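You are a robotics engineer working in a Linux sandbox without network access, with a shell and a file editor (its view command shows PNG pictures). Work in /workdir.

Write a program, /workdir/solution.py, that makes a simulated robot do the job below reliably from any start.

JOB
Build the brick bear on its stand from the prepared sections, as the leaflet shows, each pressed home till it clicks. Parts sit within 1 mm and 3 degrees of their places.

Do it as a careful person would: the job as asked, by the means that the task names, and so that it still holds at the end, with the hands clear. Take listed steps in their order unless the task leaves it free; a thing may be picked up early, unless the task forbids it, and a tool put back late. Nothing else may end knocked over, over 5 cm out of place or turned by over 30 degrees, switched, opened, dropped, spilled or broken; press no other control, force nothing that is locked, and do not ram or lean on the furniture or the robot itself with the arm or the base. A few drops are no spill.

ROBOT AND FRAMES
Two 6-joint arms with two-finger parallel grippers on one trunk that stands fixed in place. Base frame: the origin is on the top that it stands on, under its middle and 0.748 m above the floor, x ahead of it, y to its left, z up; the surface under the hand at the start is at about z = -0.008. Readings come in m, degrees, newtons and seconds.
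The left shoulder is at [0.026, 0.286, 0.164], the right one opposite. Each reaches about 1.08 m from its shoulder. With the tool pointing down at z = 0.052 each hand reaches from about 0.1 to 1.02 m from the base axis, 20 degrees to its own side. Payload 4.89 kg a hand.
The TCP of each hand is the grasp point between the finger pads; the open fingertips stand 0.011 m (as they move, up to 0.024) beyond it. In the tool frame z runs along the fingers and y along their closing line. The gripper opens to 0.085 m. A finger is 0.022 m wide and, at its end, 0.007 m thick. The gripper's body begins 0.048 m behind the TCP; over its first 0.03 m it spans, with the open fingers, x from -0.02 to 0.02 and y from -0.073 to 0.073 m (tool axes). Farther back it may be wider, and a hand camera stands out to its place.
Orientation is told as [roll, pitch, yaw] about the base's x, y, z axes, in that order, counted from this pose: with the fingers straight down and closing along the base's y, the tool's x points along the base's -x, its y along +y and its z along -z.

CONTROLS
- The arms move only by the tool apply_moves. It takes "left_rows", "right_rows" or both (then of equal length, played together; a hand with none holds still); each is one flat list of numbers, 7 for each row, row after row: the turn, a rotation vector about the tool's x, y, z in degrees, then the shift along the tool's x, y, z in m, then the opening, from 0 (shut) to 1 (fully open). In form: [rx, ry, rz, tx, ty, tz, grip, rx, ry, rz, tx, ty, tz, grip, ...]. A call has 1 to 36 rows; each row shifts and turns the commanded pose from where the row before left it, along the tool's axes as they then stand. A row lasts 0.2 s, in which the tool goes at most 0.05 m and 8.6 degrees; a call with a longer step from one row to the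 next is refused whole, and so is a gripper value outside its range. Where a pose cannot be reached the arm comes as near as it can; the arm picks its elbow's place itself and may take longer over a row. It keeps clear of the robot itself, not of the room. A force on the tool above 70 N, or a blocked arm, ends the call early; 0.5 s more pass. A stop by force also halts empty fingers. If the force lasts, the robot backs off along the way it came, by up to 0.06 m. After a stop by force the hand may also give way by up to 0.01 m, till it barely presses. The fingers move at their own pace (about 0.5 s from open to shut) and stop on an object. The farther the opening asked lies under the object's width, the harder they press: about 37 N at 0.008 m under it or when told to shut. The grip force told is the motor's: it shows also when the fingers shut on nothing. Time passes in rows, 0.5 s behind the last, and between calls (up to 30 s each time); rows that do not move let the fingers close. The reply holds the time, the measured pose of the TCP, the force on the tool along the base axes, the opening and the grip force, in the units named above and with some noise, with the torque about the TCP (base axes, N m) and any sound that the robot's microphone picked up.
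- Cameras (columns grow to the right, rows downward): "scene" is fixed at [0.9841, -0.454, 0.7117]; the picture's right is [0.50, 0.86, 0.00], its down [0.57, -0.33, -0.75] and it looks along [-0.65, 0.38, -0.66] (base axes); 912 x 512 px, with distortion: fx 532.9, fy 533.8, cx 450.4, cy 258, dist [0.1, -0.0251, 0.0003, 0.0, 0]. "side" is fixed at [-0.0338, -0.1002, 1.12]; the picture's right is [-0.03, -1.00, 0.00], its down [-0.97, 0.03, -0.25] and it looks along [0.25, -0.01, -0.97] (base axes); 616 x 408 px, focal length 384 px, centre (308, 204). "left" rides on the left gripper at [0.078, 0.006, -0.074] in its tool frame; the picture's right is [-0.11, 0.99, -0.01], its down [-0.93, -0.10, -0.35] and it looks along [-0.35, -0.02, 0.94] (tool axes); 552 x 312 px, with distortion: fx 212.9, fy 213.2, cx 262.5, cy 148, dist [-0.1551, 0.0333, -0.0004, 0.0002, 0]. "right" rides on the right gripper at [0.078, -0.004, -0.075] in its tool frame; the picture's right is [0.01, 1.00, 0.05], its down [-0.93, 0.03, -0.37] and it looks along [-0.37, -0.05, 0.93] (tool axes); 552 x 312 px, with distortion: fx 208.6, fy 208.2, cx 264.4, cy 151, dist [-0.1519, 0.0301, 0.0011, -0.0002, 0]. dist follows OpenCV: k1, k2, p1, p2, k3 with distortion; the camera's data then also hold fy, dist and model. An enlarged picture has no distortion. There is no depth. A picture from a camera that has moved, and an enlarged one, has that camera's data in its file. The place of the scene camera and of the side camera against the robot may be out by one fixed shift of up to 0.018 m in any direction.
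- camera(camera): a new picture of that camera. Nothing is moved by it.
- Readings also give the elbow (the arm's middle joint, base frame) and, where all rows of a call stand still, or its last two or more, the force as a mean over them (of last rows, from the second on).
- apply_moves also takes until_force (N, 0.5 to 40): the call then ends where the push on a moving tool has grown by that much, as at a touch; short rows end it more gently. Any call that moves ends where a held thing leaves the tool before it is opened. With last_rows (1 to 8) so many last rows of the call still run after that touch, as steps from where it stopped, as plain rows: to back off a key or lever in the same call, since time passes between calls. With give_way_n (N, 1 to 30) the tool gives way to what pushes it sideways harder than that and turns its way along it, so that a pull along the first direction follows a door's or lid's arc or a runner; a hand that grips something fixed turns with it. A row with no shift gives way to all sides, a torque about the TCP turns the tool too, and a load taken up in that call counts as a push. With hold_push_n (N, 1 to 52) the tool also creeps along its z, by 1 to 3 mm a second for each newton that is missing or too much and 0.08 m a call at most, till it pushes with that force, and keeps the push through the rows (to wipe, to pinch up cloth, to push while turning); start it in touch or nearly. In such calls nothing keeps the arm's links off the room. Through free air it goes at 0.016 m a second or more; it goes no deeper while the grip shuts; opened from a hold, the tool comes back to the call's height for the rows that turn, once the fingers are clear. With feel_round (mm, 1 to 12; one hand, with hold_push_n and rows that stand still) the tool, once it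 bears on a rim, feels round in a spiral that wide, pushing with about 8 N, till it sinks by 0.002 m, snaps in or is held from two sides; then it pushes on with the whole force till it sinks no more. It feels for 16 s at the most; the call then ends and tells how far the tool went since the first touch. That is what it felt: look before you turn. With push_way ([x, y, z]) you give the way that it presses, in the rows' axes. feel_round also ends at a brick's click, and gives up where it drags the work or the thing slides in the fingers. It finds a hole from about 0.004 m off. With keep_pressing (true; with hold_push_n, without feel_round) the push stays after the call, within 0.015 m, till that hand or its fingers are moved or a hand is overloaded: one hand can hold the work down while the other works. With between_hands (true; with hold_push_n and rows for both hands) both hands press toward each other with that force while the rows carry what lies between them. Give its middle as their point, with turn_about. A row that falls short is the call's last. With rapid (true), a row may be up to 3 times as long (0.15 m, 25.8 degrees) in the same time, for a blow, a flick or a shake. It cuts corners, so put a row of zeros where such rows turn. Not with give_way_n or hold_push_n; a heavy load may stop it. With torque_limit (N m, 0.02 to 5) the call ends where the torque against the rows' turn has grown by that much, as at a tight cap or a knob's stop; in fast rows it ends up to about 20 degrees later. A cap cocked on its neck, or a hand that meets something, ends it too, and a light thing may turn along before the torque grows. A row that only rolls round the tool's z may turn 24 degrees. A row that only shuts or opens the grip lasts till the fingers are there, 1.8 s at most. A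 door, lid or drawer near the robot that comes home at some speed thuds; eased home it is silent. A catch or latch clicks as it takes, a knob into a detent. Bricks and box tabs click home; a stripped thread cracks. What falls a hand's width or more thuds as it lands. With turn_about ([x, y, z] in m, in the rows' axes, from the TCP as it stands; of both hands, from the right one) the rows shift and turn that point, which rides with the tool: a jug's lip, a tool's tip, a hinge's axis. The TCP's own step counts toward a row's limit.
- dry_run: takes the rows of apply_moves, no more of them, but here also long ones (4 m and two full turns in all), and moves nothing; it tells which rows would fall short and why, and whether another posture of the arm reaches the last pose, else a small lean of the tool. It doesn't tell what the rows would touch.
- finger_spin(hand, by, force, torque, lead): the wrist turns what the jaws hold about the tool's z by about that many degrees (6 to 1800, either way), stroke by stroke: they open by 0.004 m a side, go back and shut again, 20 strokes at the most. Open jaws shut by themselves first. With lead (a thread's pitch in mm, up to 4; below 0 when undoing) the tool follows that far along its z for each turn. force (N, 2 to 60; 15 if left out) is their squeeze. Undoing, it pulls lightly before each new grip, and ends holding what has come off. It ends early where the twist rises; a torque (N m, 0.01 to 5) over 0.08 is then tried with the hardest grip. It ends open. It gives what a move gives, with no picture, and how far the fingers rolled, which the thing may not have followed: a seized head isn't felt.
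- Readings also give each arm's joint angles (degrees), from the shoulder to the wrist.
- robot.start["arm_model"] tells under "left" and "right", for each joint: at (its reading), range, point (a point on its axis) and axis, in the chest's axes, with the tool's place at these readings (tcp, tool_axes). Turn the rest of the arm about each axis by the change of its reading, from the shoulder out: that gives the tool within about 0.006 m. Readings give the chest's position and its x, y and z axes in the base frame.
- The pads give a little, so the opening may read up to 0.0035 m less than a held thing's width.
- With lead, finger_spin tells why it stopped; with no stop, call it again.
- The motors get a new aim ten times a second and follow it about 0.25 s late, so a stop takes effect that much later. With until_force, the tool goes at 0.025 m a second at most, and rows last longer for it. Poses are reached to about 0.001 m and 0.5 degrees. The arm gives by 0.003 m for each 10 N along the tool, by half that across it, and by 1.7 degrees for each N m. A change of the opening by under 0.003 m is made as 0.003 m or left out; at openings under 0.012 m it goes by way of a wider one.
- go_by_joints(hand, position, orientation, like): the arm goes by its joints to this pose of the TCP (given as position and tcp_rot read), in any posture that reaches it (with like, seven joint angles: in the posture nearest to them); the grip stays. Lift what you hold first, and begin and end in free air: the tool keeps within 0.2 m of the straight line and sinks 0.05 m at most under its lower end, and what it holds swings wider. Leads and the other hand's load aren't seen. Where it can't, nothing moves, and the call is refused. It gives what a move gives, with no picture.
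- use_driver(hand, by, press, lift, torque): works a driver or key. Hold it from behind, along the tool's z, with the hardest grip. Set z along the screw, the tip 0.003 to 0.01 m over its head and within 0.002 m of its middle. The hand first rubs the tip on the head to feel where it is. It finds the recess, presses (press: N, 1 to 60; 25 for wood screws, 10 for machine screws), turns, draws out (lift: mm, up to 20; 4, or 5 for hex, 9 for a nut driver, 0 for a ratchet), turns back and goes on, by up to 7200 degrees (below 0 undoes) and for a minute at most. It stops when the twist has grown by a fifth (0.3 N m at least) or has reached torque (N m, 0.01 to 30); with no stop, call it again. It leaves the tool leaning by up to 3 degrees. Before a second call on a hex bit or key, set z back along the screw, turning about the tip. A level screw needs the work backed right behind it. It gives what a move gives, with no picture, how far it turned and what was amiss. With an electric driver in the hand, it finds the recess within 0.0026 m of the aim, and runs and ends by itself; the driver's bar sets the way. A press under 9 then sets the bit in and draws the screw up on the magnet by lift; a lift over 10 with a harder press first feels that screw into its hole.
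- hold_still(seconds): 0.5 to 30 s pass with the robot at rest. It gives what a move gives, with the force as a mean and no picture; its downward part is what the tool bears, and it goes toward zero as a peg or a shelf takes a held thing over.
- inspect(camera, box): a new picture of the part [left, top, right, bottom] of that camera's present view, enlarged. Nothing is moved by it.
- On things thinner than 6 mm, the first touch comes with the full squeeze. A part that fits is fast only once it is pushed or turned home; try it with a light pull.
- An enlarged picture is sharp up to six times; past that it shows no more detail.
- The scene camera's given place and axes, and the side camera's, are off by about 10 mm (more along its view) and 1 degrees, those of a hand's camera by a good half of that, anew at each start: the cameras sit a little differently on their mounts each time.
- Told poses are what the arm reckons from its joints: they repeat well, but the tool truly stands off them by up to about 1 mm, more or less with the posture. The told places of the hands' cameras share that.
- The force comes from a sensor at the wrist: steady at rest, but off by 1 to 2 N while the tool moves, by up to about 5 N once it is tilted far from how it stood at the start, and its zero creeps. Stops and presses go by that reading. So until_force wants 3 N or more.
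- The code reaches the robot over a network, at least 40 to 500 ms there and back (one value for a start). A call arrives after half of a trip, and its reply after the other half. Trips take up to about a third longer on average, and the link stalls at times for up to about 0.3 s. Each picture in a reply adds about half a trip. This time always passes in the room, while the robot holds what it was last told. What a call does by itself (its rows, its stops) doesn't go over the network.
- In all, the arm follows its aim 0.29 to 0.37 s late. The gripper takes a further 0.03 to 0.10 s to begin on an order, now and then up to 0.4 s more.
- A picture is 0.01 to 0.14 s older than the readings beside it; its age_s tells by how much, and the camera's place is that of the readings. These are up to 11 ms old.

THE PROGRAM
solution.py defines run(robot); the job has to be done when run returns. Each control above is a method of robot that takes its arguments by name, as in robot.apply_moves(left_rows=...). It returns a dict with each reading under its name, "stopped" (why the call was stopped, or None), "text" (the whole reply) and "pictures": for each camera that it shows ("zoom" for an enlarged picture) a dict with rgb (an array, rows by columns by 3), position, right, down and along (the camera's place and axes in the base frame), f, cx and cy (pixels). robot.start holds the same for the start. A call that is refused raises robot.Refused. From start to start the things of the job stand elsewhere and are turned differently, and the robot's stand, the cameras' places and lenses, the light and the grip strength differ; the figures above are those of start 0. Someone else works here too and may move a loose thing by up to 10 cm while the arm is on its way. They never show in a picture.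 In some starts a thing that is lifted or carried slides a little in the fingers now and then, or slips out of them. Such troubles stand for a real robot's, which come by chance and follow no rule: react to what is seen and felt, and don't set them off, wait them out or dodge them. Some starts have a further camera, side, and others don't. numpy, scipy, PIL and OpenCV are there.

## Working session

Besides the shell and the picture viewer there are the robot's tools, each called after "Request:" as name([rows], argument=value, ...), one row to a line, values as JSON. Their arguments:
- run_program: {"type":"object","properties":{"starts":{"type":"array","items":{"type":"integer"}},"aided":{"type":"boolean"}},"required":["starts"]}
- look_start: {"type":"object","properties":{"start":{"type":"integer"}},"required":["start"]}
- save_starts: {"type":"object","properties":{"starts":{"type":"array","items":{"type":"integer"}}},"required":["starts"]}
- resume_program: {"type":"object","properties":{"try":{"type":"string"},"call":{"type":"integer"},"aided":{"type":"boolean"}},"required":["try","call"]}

Start 0 reads:
time: 0.0
left_position: [0.5918, 0.1472, 0.2376]
left_tcp_rot: [0.0, 0.0, -0.1]
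left_ft_force: [0.0, 0.0, 0.0]
left_ft_torque: [0.0, 0.0, 0.0]
left_gripper_width: 0.0853
left_grip_force: 0.1
left_joint angles: [14.2, 13.9, 0.0, 90.4, 104.3, 90.0, 14.1]
left_elbow: [0.158, 0.388, 0.5771]
right_position: [0.6233, -0.4882, 0.2747]
right_tcp_rot: [0.0, -0.1, -0.1]
right_ft_force: [0.0, 0.0, 0.0]
right_ft_torque: [0.0, 0.0, 0.0]
right_gripper_width: 0.0853
right_grip_force: 0.1
right_joint angles: [-20.5, 8.8, 0.0, 91.1, 99.9, 90.0, -20.5]
right_elbow: [0.123, -0.4361, 0.5841]
chest position: [-0.0001, -0.0, 0.1641]
chest axes: [[1.0, -0.0005, 0.0], [0.0005, 1.0, 0.0], [0.0, 0.0, 1.0]]
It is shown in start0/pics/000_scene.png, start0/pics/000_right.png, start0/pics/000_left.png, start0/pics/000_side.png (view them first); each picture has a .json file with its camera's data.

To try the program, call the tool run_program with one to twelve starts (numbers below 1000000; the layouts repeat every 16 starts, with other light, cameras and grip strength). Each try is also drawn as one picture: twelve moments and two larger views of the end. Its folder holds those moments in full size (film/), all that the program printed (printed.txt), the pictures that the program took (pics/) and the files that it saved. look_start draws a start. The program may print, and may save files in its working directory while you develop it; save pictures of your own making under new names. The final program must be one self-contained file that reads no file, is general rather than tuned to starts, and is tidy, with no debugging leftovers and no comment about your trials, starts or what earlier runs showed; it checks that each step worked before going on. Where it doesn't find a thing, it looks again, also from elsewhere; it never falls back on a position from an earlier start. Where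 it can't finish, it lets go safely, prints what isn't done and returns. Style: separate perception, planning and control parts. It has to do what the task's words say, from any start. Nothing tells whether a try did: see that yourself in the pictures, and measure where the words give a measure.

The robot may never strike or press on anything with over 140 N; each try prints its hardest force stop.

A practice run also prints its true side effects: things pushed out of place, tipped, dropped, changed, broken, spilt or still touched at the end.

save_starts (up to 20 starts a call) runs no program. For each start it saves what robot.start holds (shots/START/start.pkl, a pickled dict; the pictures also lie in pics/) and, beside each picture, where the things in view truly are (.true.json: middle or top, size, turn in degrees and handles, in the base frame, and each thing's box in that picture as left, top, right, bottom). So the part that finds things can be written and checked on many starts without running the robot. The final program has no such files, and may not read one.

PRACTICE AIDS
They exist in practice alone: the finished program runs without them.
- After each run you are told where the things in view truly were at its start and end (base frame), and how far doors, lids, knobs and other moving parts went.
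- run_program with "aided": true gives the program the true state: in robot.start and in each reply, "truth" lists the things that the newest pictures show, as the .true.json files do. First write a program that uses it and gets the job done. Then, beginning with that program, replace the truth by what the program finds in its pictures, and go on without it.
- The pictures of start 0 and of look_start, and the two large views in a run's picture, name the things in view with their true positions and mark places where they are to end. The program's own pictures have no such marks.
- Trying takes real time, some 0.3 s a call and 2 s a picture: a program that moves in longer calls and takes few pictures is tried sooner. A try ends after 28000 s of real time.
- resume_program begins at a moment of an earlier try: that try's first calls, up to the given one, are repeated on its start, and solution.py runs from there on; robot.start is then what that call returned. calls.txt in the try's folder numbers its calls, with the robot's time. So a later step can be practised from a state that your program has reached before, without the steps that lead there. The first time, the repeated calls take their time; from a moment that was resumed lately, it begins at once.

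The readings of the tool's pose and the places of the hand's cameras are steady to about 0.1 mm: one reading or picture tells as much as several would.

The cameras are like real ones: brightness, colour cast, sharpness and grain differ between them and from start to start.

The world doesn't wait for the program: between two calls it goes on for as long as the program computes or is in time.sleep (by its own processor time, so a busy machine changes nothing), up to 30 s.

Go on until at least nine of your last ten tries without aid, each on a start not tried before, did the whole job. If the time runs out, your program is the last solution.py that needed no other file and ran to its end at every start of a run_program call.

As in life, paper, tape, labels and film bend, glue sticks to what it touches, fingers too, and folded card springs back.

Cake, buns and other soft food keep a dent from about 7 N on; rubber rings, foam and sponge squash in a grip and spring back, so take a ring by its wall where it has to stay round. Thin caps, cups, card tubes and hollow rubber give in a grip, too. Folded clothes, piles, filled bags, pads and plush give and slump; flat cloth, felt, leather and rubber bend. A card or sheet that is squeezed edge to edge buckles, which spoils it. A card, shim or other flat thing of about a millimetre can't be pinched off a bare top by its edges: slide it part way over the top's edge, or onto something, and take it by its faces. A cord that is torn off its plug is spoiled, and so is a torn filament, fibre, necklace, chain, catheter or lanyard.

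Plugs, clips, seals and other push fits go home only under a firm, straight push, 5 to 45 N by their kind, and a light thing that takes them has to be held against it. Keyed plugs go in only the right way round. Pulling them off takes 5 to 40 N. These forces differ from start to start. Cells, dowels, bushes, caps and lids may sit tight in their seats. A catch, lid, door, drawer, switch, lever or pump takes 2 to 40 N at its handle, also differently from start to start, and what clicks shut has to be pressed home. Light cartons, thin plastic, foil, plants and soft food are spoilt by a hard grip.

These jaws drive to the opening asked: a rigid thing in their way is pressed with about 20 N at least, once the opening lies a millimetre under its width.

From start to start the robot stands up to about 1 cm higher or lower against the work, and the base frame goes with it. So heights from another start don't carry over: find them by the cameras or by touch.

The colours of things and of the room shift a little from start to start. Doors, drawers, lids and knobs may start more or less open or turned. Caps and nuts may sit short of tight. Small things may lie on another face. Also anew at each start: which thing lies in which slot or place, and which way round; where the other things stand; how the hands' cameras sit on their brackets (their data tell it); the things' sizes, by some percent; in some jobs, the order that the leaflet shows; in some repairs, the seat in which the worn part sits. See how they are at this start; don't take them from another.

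```bash
cd /workdir; ls -laR . | head -50; cat start0/pics/*.json; nproc; python3 -c "import cv2, scipy, numpy; print(cv2.__version__, scipy.__version__, numpy.__version__)"; pip list 2>/dev/null
```

```text
.:
total 16
drwxr-xr-x  4 agent agent 4096 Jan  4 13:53 .
drwxr-xr-x 22 root  root  4096 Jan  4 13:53 ..
drwxr-xr-x  2 agent agent 4096 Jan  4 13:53 pics
drwxr-xr-x  3 agent agent 4096 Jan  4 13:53 start0

./pics:
total 8
drwxr-xr-x 2 agent agent 4096 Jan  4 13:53 .
drwxr-xr-x 4 agent agent 4096 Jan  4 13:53 ..

./start0:
total 12
drwxr-xr-x 3 agent agent 4096 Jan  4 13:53 .
drwxr-xr-x 4 agent agent 4096 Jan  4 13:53 ..
drwxr-xr-x 2 agent agent 4096 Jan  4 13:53 pics

./start0/pics:
total 1480
drwxr-xr-x 2 agent agent   4096 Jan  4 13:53 .
drwxr-xr-x 3 agent agent   4096 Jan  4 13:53 ..
-rw-r--r-- 1 agent agent    277 Jan  1  1970 000_left.json
-rw-r--r-- 1 agent agent 284106 Jan  1  1970 000_left.png
-rw-r--r-- 1 agent agent    278 Jan  1  1970 000_right.json
-rw-r--r-- 1 agent agent 201371 Jan  1  1970 000_right.png
-rw-r--r-- 1 agent agent    268 Jan  1  1970 000_scene.json
-rw-r--r-- 1 agent agent 638452 Jan  1  1970 000_scene.png
-rw-r--r-- 1 agent agent    199 Jan  1  1970 000_side.json
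-rw-r--r-- 1 agent agent 360267 Jan  1  1970 000_side.png
{"position": [0.5139, 0.1532, 0.3103], "right": [0.1072, 0.9941, 0.015], "down": [0.9308, -0.1057, 0.3499], "along": [0.3494, -0.0235, -0.9367], "f": 212.9, "cx": 262.5, "cy": 148.0, "fy": 213.2, "dist": [-0.1551, 0.0333, -0.0004, 0.0002, 0], "model": "radial", "age_s": 0.042}{"position": [0.5452, -0.4916, 0.3505], "right": [-0.01, 0.9984, -0.0551], "down": [0.9268, 0.0299, 0.3744], "along": [0.3755, -0.0474, -0.9256], "f": 208.6, "cx": 264.4, "cy": 151.0, "fy": 208.2, "dist": [-0.1519, 0.0301, 0.0011, -0.0002, 0], "model": "radial", "age_s": 0.029}{"position": [0.9841, -0.454, 0.7117], "right": [0.5026, 0.8645, 0.0], "down": [0.567, -0.3296, -0.7549], "along": [-0.6526, 0.3794, -0.6559], "f": 532.9, "cx": 450.4, "cy": 258.0, "fy": 533.8, "dist": [0.1, -0.0251, 0.0003, 0.0, 0], "model": "radial", "age_s": 0.043}{"position": [-0.0338, -0.1002, 1.12], "right": [-0.0333, -0.9994, 0.0], "down": [-0.9668, 0.0322, -0.2533], "along": [0.2532, -0.0084, -0.9674], "f": 384.3, "cx": 308.0, "cy": 204.0, "age_s": 0.062}2
4.12.0 1.16.1 2.3.5
```

View /workdir/start0/pics/000_scene.png

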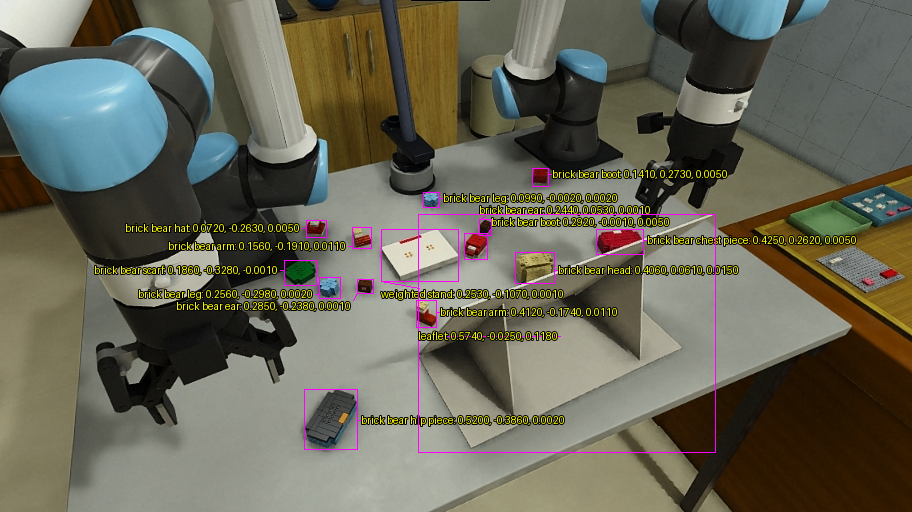

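View /workdir/start0/pics/000_right.png

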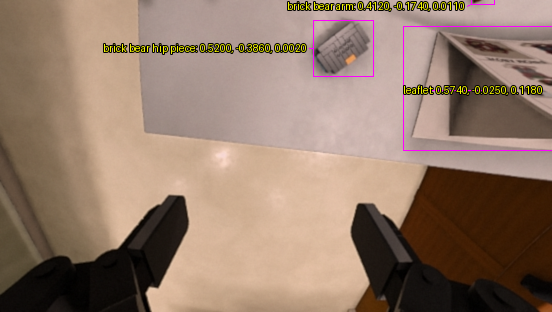

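View /workdir/start0/pics/000_left.png

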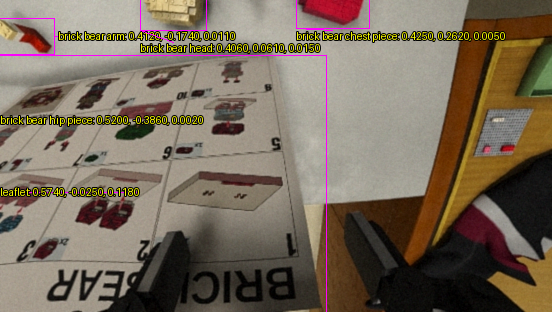

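View /workdir/start0/pics/000_side.png

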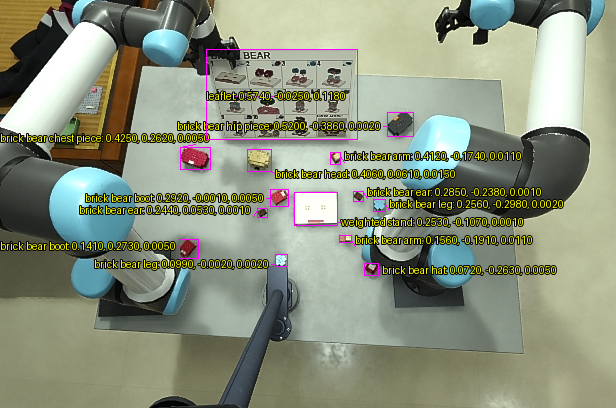

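Request:
save_starts(starts=[0,1,2,3,4,5,6,7,8,9,10,11,12,13,14,15])

```text
shots/0: start.pkl, pics/000_scene.true.json, pics/000_right.true.json, pics/000_left.true.json, pics/000_side.true.json
shots/1: start.pkl, pics/000_scene.true.json, pics/000_right.true.json, pics/000_left.true.json, pics/000_side.true.json
shots/2: start.pkl, pics/000_scene.true.json, pics/000_right.true.json, pics/000_left.true.json, pics/000_side.true.json
shots/3: start.pkl, pics/000_scene.true.json, pics/000_right.true.json, pics/000_left.true.json, pics/000_side.true.json
shots/4: start.pkl, pics/000_scene.true.json, pics/000_right.true.json, pics/000_left.true.json, pics/000_side.true.json
shots/5: start.pkl, pics/000_scene.true.json, pics/000_right.true.json, pics/000_left.true.json, pics/000_side.true.json
shots/6: start.pkl, pics/000_scene.true.json, pics/000_right.true.json, pics/000_left.true.json, pics/000_side.true.json
shots/7: start.pkl, pics/000_scene.true.json, pics/000_right.true.json, pics/000_left.true.json, pics/000_side.true.json
shots/8: start.pkl, pics/000_scene.true.json, pics/000_right.true.json, pics/000_left.true.json, pics/000_side.true.json
shots/9: start.pkl, pics/000_scene.true.json, pics/000_right.true.json, pics/000_left.true.json, pics/000_side.true.json
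shots/10: start.pkl, pics/000_scene.true.json, pics/000_right.true.json, pics/000_left.true.json, pics/000_side.true.json
shots/11: start.pkl, pics/000_scene.true.json, pics/000_right.true.json, pics/000_left.true.json, pics/000_side.true.json
shots/12: start.pkl, pics/000_scene.true.json, pics/000_right.true.json, pics/000_left.true.json, pics/000_side.true.json
shots/13: start.pkl, pics/000_scene.true.json, pics/000_right.true.json, pics/000_left.true.json, pics/000_side.true.json
shots/14: start.pkl, pics/000_scene.true.json, pics/000_right.true.json, pics/000_left.true.json, pics/000_side.true.json
shots/15: start.pkl, pics/000_scene.true.json, pics/000_right.true.json, pics/000_left.true.json, pics/000_side.true.json
```

```bash
cd /workdir; ls shots/0 shots/0/pics; cat shots/0/pics/000_side.true.json; echo; python3 -c "
import pickle
d=pickle.load(open('shots/0/start.pkl','rb'))
for k,v in d.items():
    if k=='pictures':
        for c,p in v.items(): print(c,{a:(b.shape if a=='rgb' else b) for a,b in p.items()})
    else: print(k,v)
"; free -g; python3 -V; python3 -c "import torch" ; python3 -c "import sklearn"; python3 -c "import matplotlib"; python3 -c "import numba"; which gcc g++ cc
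```

```text
shots/0:
pics
start.pkl

shots/0/pics:
000_left.json
000_left.png
000_left.true.json
000_right.json
000_right.png
000_right.true.json
000_scene.json
000_scene.png
000_scene.true.json
000_side.json
000_side.png
000_side.true.json
{"time_s": 0.0, "things": [{"name": "weighted stand", "centre": [0.253, -0.107, 0.001], "size": [0.128, 0.096, 0.018], "yaw": -91.0, "tilt": 0, "foot_top_z": [-0.008, 0.009], "box": [294, 192, 337, 225]}, {"name": "brick bear boot", "centre": [0.292, -0.001, 0.005], "size": [0.032, 0.048, 0.027], "yaw": 31.0, "tilt": 0, "foot_top_z": [-0.008, 0.019], "box": [270, 189, 288, 206]}, {"name": "brick bear boot", "centre": [0.141, 0.273, 0.005], "size": [0.032, 0.048, 0.027], "yaw": -129.0, "tilt": 0, "foot_top_z": [-0.008, 0.019], "box": [179, 239, 198, 258]}, {"name": "brick bear leg", "centre": [0.099, -0.002, 0.002], "size": [0.032, 0.032, 0.021], "yaw": -150.0, "tilt": 0, "foot_top_z": [-0.008, 0.013], "box": [275, 254, 287, 266]}, {"name": "brick bear leg", "centre": [0.256, -0.298, 0.002], "size": [0.032, 0.032, 0.021], "yaw": -48.0, "tilt": 0, "foot_top_z": [-0.008, 0.013], "box": [373, 199, 385, 211]}, {"name": "brick bear hip piece", "centre": [0.52, -0.386, 0.002], "size": [0.08, 0.048, 0.021], "yaw": 130.0, "tilt": 0, "foot_top_z": [-0.008, 0.013], "box": [387, 112, 413, 136]}, {"name": "brick bear chest piece", "centre": [0.425, 0.262, 0.005], "size": [0.08, 0.048, 0.027], "yaw": -111.0, "tilt": 0, "foot_top_z": [-0.008, 0.019], "box": [180, 147, 210, 169]}, {"name": "brick bear scarf", "centre": [0.186, -0.328, -0.001], "size": [0.048, 0.056, 0.014], "yaw": -162.0, "tilt": 0, "foot_top_z": [-0.008, 0.006]}, {"name": "brick bear arm", "centre": [0.156, -0.191, 0.011], "size": [0.032, 0.016, 0.038], "yaw": -95.0, "tilt": 0, "foot_top_z":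 [-0.008, 0.03], "box": [339, 235, 351, 242]}, {"name": "brick bear arm", "centre": [0.412, -0.174, 0.011], "size": [0.032, 0.016, 0.038], "yaw": -149.0, "tilt": 0, "foot_top_z": [-0.008, 0.03], "box": [330, 152, 340, 164]}, {"name": "brick bear head", "centre": [0.406, 0.061, 0.015], "size": [0.064, 0.056, 0.046], "yaw": -105.0, "tilt": 0, "foot_top_z": [-0.008, 0.038], "box": [247, 149, 271, 171]}, {"name": "brick bear ear", "centre": [0.244, 0.053, 0.001], "size": [0.024, 0.016, 0.019], "yaw": 119.0, "tilt": 0, "foot_top_z": [-0.008, 0.011], "box": [257, 208, 267, 217]}, {"name": "brick bear ear", "centre": [0.285, -0.238, 0.001], "size": [0.024, 0.016, 0.019], "yaw": -129.0, "tilt": 0, "foot_top_z": [-0.008, 0.011], "box": [353, 191, 363, 201]}, {"name": "brick bear hat", "centre": [0.072, -0.263, 0.005], "size": [0.032, 0.032, 0.026], "yaw": -34.0, "tilt": 0, "foot_top_z": [-0.008, 0.017], "box": [364, 263, 378, 275]}, {"name": "leaflet", "centre": [0.574, -0.025, 0.118], "size": [0.401, 0.184, 0.253], "yaw": -92.0, "tilt": 0, "foot_top_z": [-0.008, 0.245], "box": [206, 49, 357, 139]}]}
stopped None
text time: 0.0
left_position: [0.5918, 0.1472, 0.2376]
left_tcp_rot: [0.0, 0.0, -0.1]
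left_ft_force: [0.0, 0.0, 0.0]
left_ft_torque: [0.0, 0.0, 0.0]
left_gripper_width: 0.0853
left_grip_force: 0.1
left_joint angles: [14.2, 13.9, 0.0, 90.4, 104.3, 90.0, 14.1]
left_elbow: [0.158, 0.388, 0.5771]
right_position: [0.6233, -0.4882, 0.2747]
right_tcp_rot: [0.0, -0.1, -0.1]
right_ft_force: [0.0, 0.0, 0.0]
right_ft_torque: [0.0, 0.0, 0.0]
right_gripper_width: 0.0853
right_grip_force: 0.1
right_joint angles: [-20.5, 8.8, 0.0, 91.1, 99.9, 90.0, -20.5]
right_elbow: [0.123, -0.4361, 0.5841]
chest position: [-0.0001, -0.0, 0.1641]
chest axes: [[1.0, -0.0005, 0.0], [0.0005, 1.0, 0.0], [0.0, 0.0, 1.0]]
time 0.0
left_position [0.5918, 0.1472, 0.2376]
left_tcp_rot [0.0, 0.0, -0.1]
left_ft_force [0.0, 0.0, 0.0]
left_ft_torque [0.0, 0.0, 0.0]
left_gripper_width 0.0853
left_grip_force 0.1
left_joint angles [14.2, 13.9, 0.0, 90.4, 104.3, 90.0, 14.1]
left_elbow [0.158, 0.388, 0.5771]
right_position [0.6233, -0.4882, 0.2747]
right_tcp_rot [0.0, -0.1, -0.1]
right_ft_force [0.0, 0.0, 0.0]
right_ft_torque [0.0, 0.0, 0.0]
right_gripper_width 0.0853
right_grip_force 0.1
right_joint angles [-20.5, 8.8, 0.0, 91.1, 99.9, 90.0, -20.5]
right_elbow [0.123, -0.4361, 0.5841]
chest position [-0.0001, -0.0, 0.1641]
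chest axes [[1.0, -0.0005, 0.0], [0.0005, 1.0, 0.0], [0.0, 0.0, 1.0]]
scene {'position': array([ 0.9841, -0.454 ,  0.7117]), 'right': array([0.5026, 0.8645, 0.    ]), 'down': array([ 0.567 , -0.3296, -0.7549]), 'along': array([-0.6526,  0.3794, -0.6559]), 'f': 532.9, 'cx': 450.4, 'cy': 258.0, 'fy': 533.8, 'dist': array([ 0.1   , -0.0251,  0.0003,  0.    ,  0.    ]), 'model': 'radial', 'age_s': 0.043, 'rgb': (512, 912, 3)}
right {'position': array([ 0.5452, -0.4916,  0.3505]), 'right': array([-0.01  ,  0.9984, -0.0551]), 'down': array([0.9268, 0.0299, 0.3744]), 'along': array([ 0.3755, -0.0474, -0.9256]), 'f': 208.6, 'cx': 264.4, 'cy': 151.0, 'fy': 208.2, 'dist': array([-0.1519,  0.0301,  0.0011, -0.0002,  0.    ]), 'model': 'radial', 'age_s': 0.029, 'rgb': (312, 552, 3)}
left {'position': array([0.5139, 0.1532, 0.3103]), 'right': array([0.1072, 0.9941, 0.015 ]), 'down': array([ 0.9308, -0.1057,  0.3499]), 'along': array([ 0.3494, -0.0235, -0.9367]), 'f': 212.9, 'cx': 262.5, 'cy': 148.0, 'fy': 213.2, 'dist': array([-0.1551,  0.0333, -0.0004,  0.0002,  0.    ]), 'model': 'radial', 'age_s': 0.042, 'rgb': (312, 552, 3)}
side {'position': array([-0.0338, -0.1002,  1.12  ]), 'right': array([-0.0333, -0.9994,  0.    ]), 'down': array([-0.9668,  0.0322, -0.2533]), 'along': array([ 0.2532, -0.0084, -0.9674]), 'f': 384.3, 'cx': 308.0, 'cy': 204.0, 'age_s': 0.062, 'rgb': (408, 616, 3)}
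arm_model {'left': {'at': [14.16, 13.91, 0.0, 90.4, 104.34, 89.99, 14.12], 'range': [[-170.0, 170.0], [-95.0, 112.0], [0.0, 0.0], [2.0, 164.0], [-66.0, 273.0], [-170.0, 170.0], [-175.0, 175.0]], 'point': [[0.06, 0.42, 0.0], [0.0262, 0.2862, 0.0], [0.0262, 0.2862, 0.0], [0.1574, 0.3882, 0.4126], [0.5257, 0.2953, 0.3156], [0.4946, 0.1721, 0.3156], [0.5916, 0.1476, 0.2157]], 'axis': [[0.0, 0.0, -1.0], [0.2447, 0.9696, 0.0], [0.0, 0.0, 0.0], [0.2447, 0.9696, 0.0], [-0.2447, -0.9696, 0.0], [0.9696, -0.2447, 0.0004], [-0.0003, 0.0003, 1.0]], 'slides': [False, False, False, False, False, False, False], 'tcp': [0.5916, 0.1476, 0.0736], 'tool_axes': [[-1.0, 0.0008, -0.0003], [0.0008, 1.0, -0.0003], [0.0003, -0.0003, -1.0]]}, 'right': {'at': [-20.53, 8.8, 0.0, 91.09, 99.94, 89.98, -20.5], 'range': [[-170.0, 170.0], [-95.0, 112.0], [0.0, 0.0], [2.0, 164.0], [-66.0, 273.0], [-170.0, 170.0], [-175.0, 175.0]], 'point': [[0.06, -0.42, 0.0], [0.1084, -0.2908, 0.0], [0.1084, -0.2908, 0.0], [0.1233, -0.4362, 0.42], [0.485, -0.5717, 0.3527], [0.5295, -0.4527, 0.3527], [0.6233, -0.4878, 0.2528]], 'axis': [[0.0, 0.0, 1.0], [0.3507, 0.9365, 0.0], [0.0, 0.0, 0.0], [0.3507, 0.9365, 0.0], [-0.3507, -0.9365, 0.0], [-0.9365, 0.3507, -0.0009], [0.0009, 0.0, -1.0]], 'slides': [False, False, False, False, False, False, False], 'tcp': [0.6234, -0.4878, 0.1108], 'tool_axes': [[-1.0, 0.0005, -0.0009], [0.0005, 1.0, 0.0], [0.0009, 0.0, -1.0]]}}
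               total        used        free      shared  buff/cache   available
Mem:               3           0           3           0           0           3
Swap:              0           0           0
Python 3.13.15Traceback (most recent call last):
  File "<string>", line 1, in <module>
    import torch
ModuleNotFoundError: No module named 'torch'
Traceback (most recent call last):
  File "<string>", line 1, in <module>
    import sklearn
ModuleNotFoundError: No module named 'sklearn'
Traceback (most recent call last):
  File "<string>", line 1, in <module>
    import matplotlib
ModuleNotFoundError: No module named 'matplotlib'
Traceback (most recent call last):
  File "<string>", line 1, in <module>
    import numba
ModuleNotFoundError: No module named 'numba'
which: no gcc in (/usr/local/sbin:/usr/local/bin:/usr/sbin:/usr/bin:/sbin:/bin)
which: no g++ in (/usr/local/sbin:/usr/local/bin:/usr/sbin:/usr/bin:/sbin:/bin)
which: no cc in (/usr/local/sbin:/usr/local/bin:/usr/sbin:/usr/bin:/sbin:/bin)
```

```bash
cd /workdir; cat > t1.py <<'E'
import json,glob,pickle
for s in range(16):
    d=pickle.load(open(f'shots/{s}/start.pkl','rb'))
    print('== start',s,list(d['pictures']),d['left_position'],d['left_tcp_rot'],d['right_position'],d['right_tcp_rot'],d['chest position'])
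    for c,p in d['pictures'].items(): print('   ',c,p['position'],p['along'],p['f'],p['rgb'].shape)
    th={}
    for f in glob.glob(f'shots/{s}/pics/*.true.json'):
        for t in json.load(open(f))['things']:
            th[(t['name'],tuple(t['centre']))]=t
    for k in sorted(th):
        t=th[k]; print('  ',t['name'].replace('brick bear ',''),t['centre'],t['size'],t['yaw'],t['tilt'],t['foot_top_z'])
E
python3 t1.py > t1.txt; head -84 t1.txt; grep -E "==|stand|leaflet" t1.txt | tail -36
```

```text
== start 0 ['scene', 'right', 'left', 'side'] [0.5918, 0.1472, 0.2376] [0.0, 0.0, -0.1] [0.6233, -0.4882, 0.2747] [0.0, -0.1, -0.1] [-0.0001, -0.0, 0.1641]
    scene [ 0.9841 -0.454   0.7117] [-0.6526  0.3794 -0.6559] 532.9 (512, 912, 3)
    right [ 0.5452 -0.4916  0.3505] [ 0.3755 -0.0474 -0.9256] 208.6 (312, 552, 3)
    left [0.5139 0.1532 0.3103] [ 0.3494 -0.0235 -0.9367] 212.9 (312, 552, 3)
    side [-0.0338 -0.1002  1.12  ] [ 0.2532 -0.0084 -0.9674] 384.3 (408, 616, 3)
   arm [0.156, -0.191, 0.011] [0.032, 0.016, 0.038] -95.0 0 [-0.008, 0.03]
   arm [0.412, -0.174, 0.011] [0.032, 0.016, 0.038] -149.0 0 [-0.008, 0.03]
   boot [0.141, 0.273, 0.005] [0.032, 0.048, 0.027] -129.0 0 [-0.008, 0.019]
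   boot [0.292, -0.001, 0.005] [0.032, 0.048, 0.027] 31.0 0 [-0.008, 0.019]
   chest piece [0.425, 0.262, 0.005] [0.08, 0.048, 0.027] -111.0 0 [-0.008, 0.019]
   ear [0.244, 0.053, 0.001] [0.024, 0.016, 0.019] 119.0 0 [-0.008, 0.011]
   ear [0.285, -0.238, 0.001] [0.024, 0.016, 0.019] -129.0 0 [-0.008, 0.011]
   hat [0.072, -0.263, 0.005] [0.032, 0.032, 0.026] -34.0 0 [-0.008, 0.017]
   head [0.406, 0.061, 0.015] [0.064, 0.056, 0.046] -105.0 0 [-0.008, 0.038]
   hip piece [0.52, -0.386, 0.002] [0.08, 0.048, 0.021] 130.0 0 [-0.008, 0.013]
   leg [0.099, -0.002, 0.002] [0.032, 0.032, 0.021] -150.0 0 [-0.008, 0.013]
   leg [0.256, -0.298, 0.002] [0.032, 0.032, 0.021] -48.0 0 [-0.008, 0.013]
   scarf [0.186, -0.328, -0.001] [0.048, 0.056, 0.014] -162.0 0 [-0.008, 0.006]
   leaflet [0.574, -0.025, 0.118] [0.401, 0.184, 0.253] -92.0 0 [-0.008, 0.245]
   weighted stand [0.253, -0.107, 0.001] [0.128, 0.096, 0.018] -91.0 0 [-0.008, 0.009]
== start 1 ['scene', 'right', 'left', 'side'] [0.5896, 0.1817, 0.271] [0.0, -0.1, 0.0] [0.5006, -0.2533, 0.3203] [0.1, 0.0, 0.0] [0.0002, -0.0001, 0.1641]
    scene [0.4315 0.7071 0.6537] [-0.1626 -0.7267 -0.6675] 624.4 (512, 912, 3)
    right [ 0.4241 -0.2472  0.3972] [ 0.3853  0.0498 -0.9214] 210.9 (312, 552, 3)
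    left [0.5115 0.1772 0.3468] [ 0.3691  0.0206 -0.9291] 239.8 (312, 552, 3)
    side [ 0.0954 -0.0051  1.0177] [ 0.2741 -0.0083 -0.9617] 545.7 (408, 616, 3)
   arm [0.31, 0.254, 0.016] [0.032, 0.016, 0.038] -148.0 0 [-0.003, 0.036]
   arm [0.424, 0.046, 0.016] [0.032, 0.016, 0.038] -54.0 0 [-0.003, 0.036]
   boot [0.239, 0.37, 0.011] [0.032, 0.048, 0.027] 47.0 0 [-0.003, 0.024]
   boot [0.418, -0.179, 0.011] [0.032, 0.048, 0.027] 16.0 0 [-0.003, 0.024]
   chest piece [0.373, 0.27, 0.011] [0.08, 0.048, 0.027] 109.0 0 [-0.003, 0.024]
   ear [0.356, -0.281, 0.007] [0.024, 0.016, 0.019] 137.0 0 [-0.003, 0.016]
   ear [0.564, 0.261, 0.007] [0.024, 0.016, 0.019] 174.0 0 [-0.003, 0.016]
   hat [0.424, 0.143, 0.01] [0.032, 0.032, 0.026] -30.0 0 [-0.003, 0.023]
   head [0.168, -0.04, 0.02] [0.064, 0.056, 0.046] 54.0 0 [-0.003, 0.044]
   hip piece [0.239, 0.12, 0.008] [0.08, 0.048, 0.021] -153.0 0 [-0.003, 0.018]
   leg [0.336, -0.188, 0.008] [0.032, 0.032, 0.021] -116.0 0 [-0.003, 0.018]
   leg [0.373, -0.393, 0.008] [0.032, 0.032, 0.021] 119.0 0 [-0.003, 0.018]
   scarf [0.229, -0.189, 0.004] [0.048, 0.056, 0.014] 98.0 0 [-0.003, 0.012]
   leaflet [0.604, -0.033, 0.132] [0.426, 0.195, 0.269] -93.0 0 [-0.003, 0.266]
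   weighted stand [0.325, -0.065, 0.006] [0.128, 0.096, 0.018] 173.0 0 [-0.003, 0.015]
== start 2 ['scene', 'right', 'left', 'side'] [0.4038, 0.4652, 0.3486] [0.0, 0.0, -0.1] [0.474, -0.0249, 0.3374] [0.0, 0.0, 0.0] [0.0001, 0.0, 0.1641]
    scene [0.6424 0.5607 0.8148] [-0.3327 -0.53   -0.78  ] 639.2 (512, 912, 3)
    right [ 0.3966 -0.0266  0.4139] [ 0.3598 -0.0564 -0.9313] 184.4 (312, 552, 3)
    left [0.3222 0.463  0.4225] [ 0.4909 -0.0282 -0.8708] 172.9 (312, 552, 3)
    side [-0.0625  0.0407  1.0114] [ 0.3649  0.0399 -0.9302] 539.0 (408, 616, 3)
   arm [0.28, 0.033, 0.019] [0.032, 0.016, 0.038] -125.0 0 [0.0, 0.038]
   arm [0.476, 0.262, 0.019] [0.032, 0.016, 0.038] -39.0 0 [0.0, 0.038]
   boot [0.303, -0.381, 0.014] [0.032, 0.048, 0.027] 30.0 0 [0.0, 0.027]
   boot [0.444, -0.275, 0.014] [0.032, 0.048, 0.027] -145.0 0 [0.0, 0.027]
   chest piece [0.389, -0.121, 0.014] [0.08, 0.048, 0.027] 153.0 0 [0.0, 0.027]
   ear [0.248, -0.04, 0.01] [0.024, 0.016, 0.019] 92.0 0 [0.0, 0.019]
   ear [0.397, 0.186, 0.01] [0.024, 0.016, 0.019] -20.0 0 [0.0, 0.019]
   hat [0.337, 0.277, 0.013] [0.032, 0.032, 0.026] -29.0 0 [0.0, 0.026]
   head [0.406, -0.017, 0.023] [0.064, 0.056, 0.046] -89.0 0 [0.0, 0.046]
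   hip piece [0.466, 0.125, 0.01] [0.08, 0.048, 0.021] 146.0 0 [0.0, 0.021]
   leg [0.395, 0.356, 0.01] [0.032, 0.032, 0.021] 127.0 0 [0.0, 0.021]
   leg [0.48, 0.199, 0.01] [0.032, 0.032, 0.021] 88.0 0 [0.0, 0.021]
   scarf [0.342, -0.277, 0.007] [0.048, 0.056, 0.014] 156.0 0 [0.0, 0.014]
   leaflet [0.66, -0.031, 0.124] [0.392, 0.18, 0.248] -85.0 0 [0.0, 0.248]
   weighted stand [0.246, 0.157, 0.009] [0.128, 0.096, 0.018] 17.0 0 [0.0, 0.018]
== start 3 ['scene', 'right', 'left', 'side'] [0.5464, 0.1284, 0.2937] [0.0, 0.0, 0.0] [0.5708, -0.3835, 0.2461] [0.0, 0.0, 0.0] [-0.0, -0.0001, 0.164]
    scene [0.5501 0.7314 0.6022] [-0.4027 -0.7193 -0.5661] 617.3 (512, 912, 3)
    right [ 0.4934 -0.3881  0.3254] [ 0.4454 -0.0585 -0.8934] 205.1 (312, 552, 3)
    left [0.463  0.1336 0.3702] [ 0.5001 -0.0634 -0.8636] 241.4 (312, 552, 3)
    side [0.0793 0.2766 1.0237] [ 0.1629 -0.3838 -0.9089] 435.0 (408, 616, 3)
   arm [0.369, 0.01, 0.01] [0.032, 0.016, 0.038] 7.0 0 [-0.009, 0.029]
   arm [0.435, -0.018, 0.01] [0.032, 0.016, 0.038] 91.0 0 [-0.009, 0.029]
   boot [0.172, -0.21, 0.004] [0.032, 0.048, 0.027] 83.0 0 [-0.009, 0.018]
   boot [0.392, -0.057, 0.004] [0.032, 0.048, 0.027] 53.0 0 [-0.009, 0.018]
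   chest piece [0.25, 0.34, 0.004] [0.08, 0.048, 0.027] -100.0 0 [-0.009, 0.018]
   ear [0.143, -0.3, 0.0] [0.024, 0.016, 0.019] -156.0 0 [-0.009, 0.01]
   ear [0.329, -0.113, 0.0] [0.024, 0.016, 0.019] 111.0 0 [-0.009, 0.01]
   hat [0.214, 0.034, 0.004] [0.032, 0.032, 0.026] -64.0 0 [-0.009, 0.016]
   head [0.468, 0.162, 0.014] [0.064, 0.056, 0.046] -71.0 0 [-0.009, 0.037]
   hip piece [0.182, -0.393, 0.001] [0.08, 0.048, 0.021] -173.0 0 [-0.009, 0.012]
   leg [0.277, 0.052, 0.001] [0.032, 0.032, 0.021] 12.0 0 [-0.009, 0.012]
   leg [0.386, -0.204, 0.001] [0.032, 0.032, 0.021] 23.0 0 [-0.009, 0.012]
   scarf [0.436, 0.284, -0.002] [0.048, 0.056, 0.014] 6.0 0 [-0.009, 0.005]
   leaflet [0.64, -0.125, 0.119] [0.405, 0.186, 0.256] -91.0 0 [-0.009, 0.246]
   weighted stand [0.191, -0.125, 0.0] [0.128, 0.096, 0.018] 169.0 0 [-0.009, 0.009]
== start 4 ['scene', 'right', 'left', 'side'] [0.5917, 0.1243, 0.2522] [-0.1, 0.1, 0.0] [0.5654, -0.2448, 0.2695] [0.0, 0.0, 0.0] [0.0001, 0.0001, 0.164]
    scene [ 0.0586 -0.75    0.61  ] [ 0.2543  0.7493 -0.6115] 557.3 (512, 912, 3)
    right [ 0.4877 -0.2467  0.3438] [ 0.426  -0.0202 -0.9045] 227.7 (312, 552, 3)
    left [0.5162 0.1286 0.3265] [ 0.3667 -0.05   -0.929 ] 205.9 (312, 552, 3)
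== start 4 ['scene', 'right', 'left', 'side'] [0.5917, 0.1243, 0.2522] [-0.1, 0.1, 0.0] [0.5654, -0.2448, 0.2695] [0.0, 0.0, 0.0] [0.0001, 0.0001, 0.164]
   leaflet [0.623, -0.036, 0.129] [0.437, 0.201, 0.276] -89.0 0 [-0.009, 0.267]
   weighted stand [0.398, -0.3, 0.0] [0.128, 0.096, 0.018] -174.0 0 [-0.009, 0.009]
== start 5 ['scene', 'right', 'left', 'side'] [0.5929, 0.4, 0.3165] [0.0, 0.1, 0.0] [0.5519, -0.1003, 0.3226] [0.1, 0.0, 0.0] [0.0, -0.0001, 0.164]
   leaflet [0.625, -0.023, 0.13] [0.434, 0.199, 0.274] -93.0 0 [-0.007, 0.267]
   weighted stand [0.355, 0.076, 0.002] [0.128, 0.096, 0.018] -85.0 0 [-0.007, 0.011]
== start 6 ['scene', 'right', 'left', 'side'] [0.5757, 0.2759, 0.2884] [0.0, 0.0, 0.0] [0.5413, -0.2576, 0.271] [0.0, 0.0, 0.0] [0.0, -0.0001, 0.1642]
   leaflet [0.648, 0.097, 0.126] [0.417, 0.191, 0.263] -90.0 0 [-0.005, 0.258]
   weighted stand [0.335, -0.011, 0.004] [0.128, 0.096, 0.018] -178.0 0 [-0.005, 0.013]
== start 7 ['scene', 'right', 'left', 'side'] [0.6065, 0.3236, 0.2917] [0.0, 0.0, 0.1] [0.5464, -0.1256, 0.322] [0.0, 0.1, 0.1] [0.0001, 0.0002, 0.1641]
   leaflet [0.656, -0.01, 0.125] [0.409, 0.188, 0.259] -93.0 0 [-0.004, 0.254]
   weighted stand [0.318, 0.004, 0.005] [0.128, 0.096, 0.018] -103.0 0 [-0.004, 0.013]
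== start 8 ['scene', 'right', 'left', 'side'] [0.5262, 0.1943, 0.332] [-0.1, 0.1, 0.0] [0.6209, -0.415, 0.2386] [0.0, 0.0, 0.0] [0.0001, 0.0001, 0.1639]
   leaflet [0.678, -0.116, 0.131] [0.443, 0.203, 0.28] -89.0 0 [-0.009, 0.271]
   weighted stand [0.183, -0.139, 0.0] [0.128, 0.096, 0.018] 130.0 0 [-0.009, 0.009]
== start 9 ['scene', 'right', 'left', 'side'] [0.4561, 0.3896, 0.2507] [0.0, 0.0, 0.0] [0.5534, -0.0927, 0.2839] [0.1, 0.0, -0.1] [0.0001, 0.0002, 0.1641]
   leaflet [0.66, 0.03, 0.13] [0.429, 0.197, 0.271] -94.0 0 [-0.006, 0.265]
   weighted stand [0.163, 0.121, 0.003] [0.128, 0.096, 0.018] 76.0 0 [-0.006, 0.012]
== start 10 ['scene', 'right', 'left', 'side'] [0.5095, 0.2354, 0.2438] [0.0, 0.0, 0.0] [0.5508, -0.2301, 0.3406] [0.0, 0.1, 0.0] [-0.0002, 0.0002, 0.1639]
   leaflet [0.632, 0.109, 0.129] [0.424, 0.194, 0.268] -96.0 0 [-0.005, 0.263]
   weighted stand [0.35, 0.216, 0.004] [0.128, 0.096, 0.018] -159.0 0 [-0.005, 0.013]
== start 11 ['scene', 'right', 'left', 'side'] [0.3843, 0.5717, 0.2957] [0.0, 0.0, 0.0] [0.4729, 0.0382, 0.2679] [0.1, 0.0, 0.1] [0.0002, -0.0, 0.1639]
   leaflet [0.618, 0.067, 0.129] [0.421, 0.193, 0.266] -86.0 0 [-0.003, 0.262]
   weighted stand [0.123, 0.241, 0.005] [0.128, 0.096, 0.018] 162.0 0 [-0.003, 0.014]
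== start 12 ['scene', 'right', 'left', 'side'] [0.6572, 0.2284, 0.2544] [0.0, 0.0, 0.0] [0.5335, -0.1746, 0.2696] [0.0, -0.1, 0.0] [0.0001, -0.0, 0.164]
   leaflet [0.638, 0.054, 0.14] [0.444, 0.204, 0.281] -93.0 0 [-0.001, 0.28]
   weighted stand [0.293, 0.008, 0.008] [0.128, 0.096, 0.018] 98.0 0 [-0.001, 0.017]
== start 13 ['scene', 'right', 'left', 'side'] [0.5605, 0.0203, 0.2514] [0.0, 0.0, 0.0] [0.6185, -0.4591, 0.2832] [0.0, 0.0, 0.1] [0.0002, -0.0002, 0.164]
   leaflet [0.569, 0.088, 0.121] [0.39, 0.179, 0.247] -84.0 0 [-0.003, 0.244]
   weighted stand [0.388, -0.263, 0.006] [0.128, 0.096, 0.018] -163.0 0 [-0.003, 0.015]
== start 14 ['scene', 'right', 'left', 'side'] [0.5178, 0.3742, 0.315] [-0.1, 0.1, -0.1] [0.5428, -0.1406, 0.3123] [0.0, 0.0, 0.0] [0.0, -0.0001, 0.1643]
   leaflet [0.63, 0.09, 0.132] [0.447, 0.205, 0.282] -93.0 0 [-0.01, 0.273]
   weighted stand [0.22, 0.115, -0.001] [0.128, 0.096, 0.018] -57.0 0 [-0.01, 0.008]
== start 15 ['scene', 'right', 'left', 'side'] [0.5345, 0.1701, 0.3283] [-0.2, 0.1, 0.2] [0.5202, -0.2103, 0.3117] [0.1, 0.1, 0.0] [0.0, -0.0001, 0.1639]
   leaflet [0.598, -0.124, 0.128] [0.407, 0.187, 0.257] -90.0 0 [-0.001, 0.256]
   weighted stand [0.315, -0.236, 0.008] [0.128, 0.096, 0.018] 89.0 0 [-0.001, 0.017]
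```

```bash
cd /workdir; python3 -c "
from PIL import Image
for cam,(w,h) in (('side',(616,408)),('scene',(608,341))):
  for k in range(2):
    M=Image.new('RGB',(w*3,h*3))
    for i in range(8):
        M.paste(Image.open(f'shots/{k*8+i}/pics/000_{cam}.png').resize((w,h)),((i%3)*w,(i//3)*h))
    M.save(f'pics/m_{cam}{k}.png')
"
```

```text
(no output)
```

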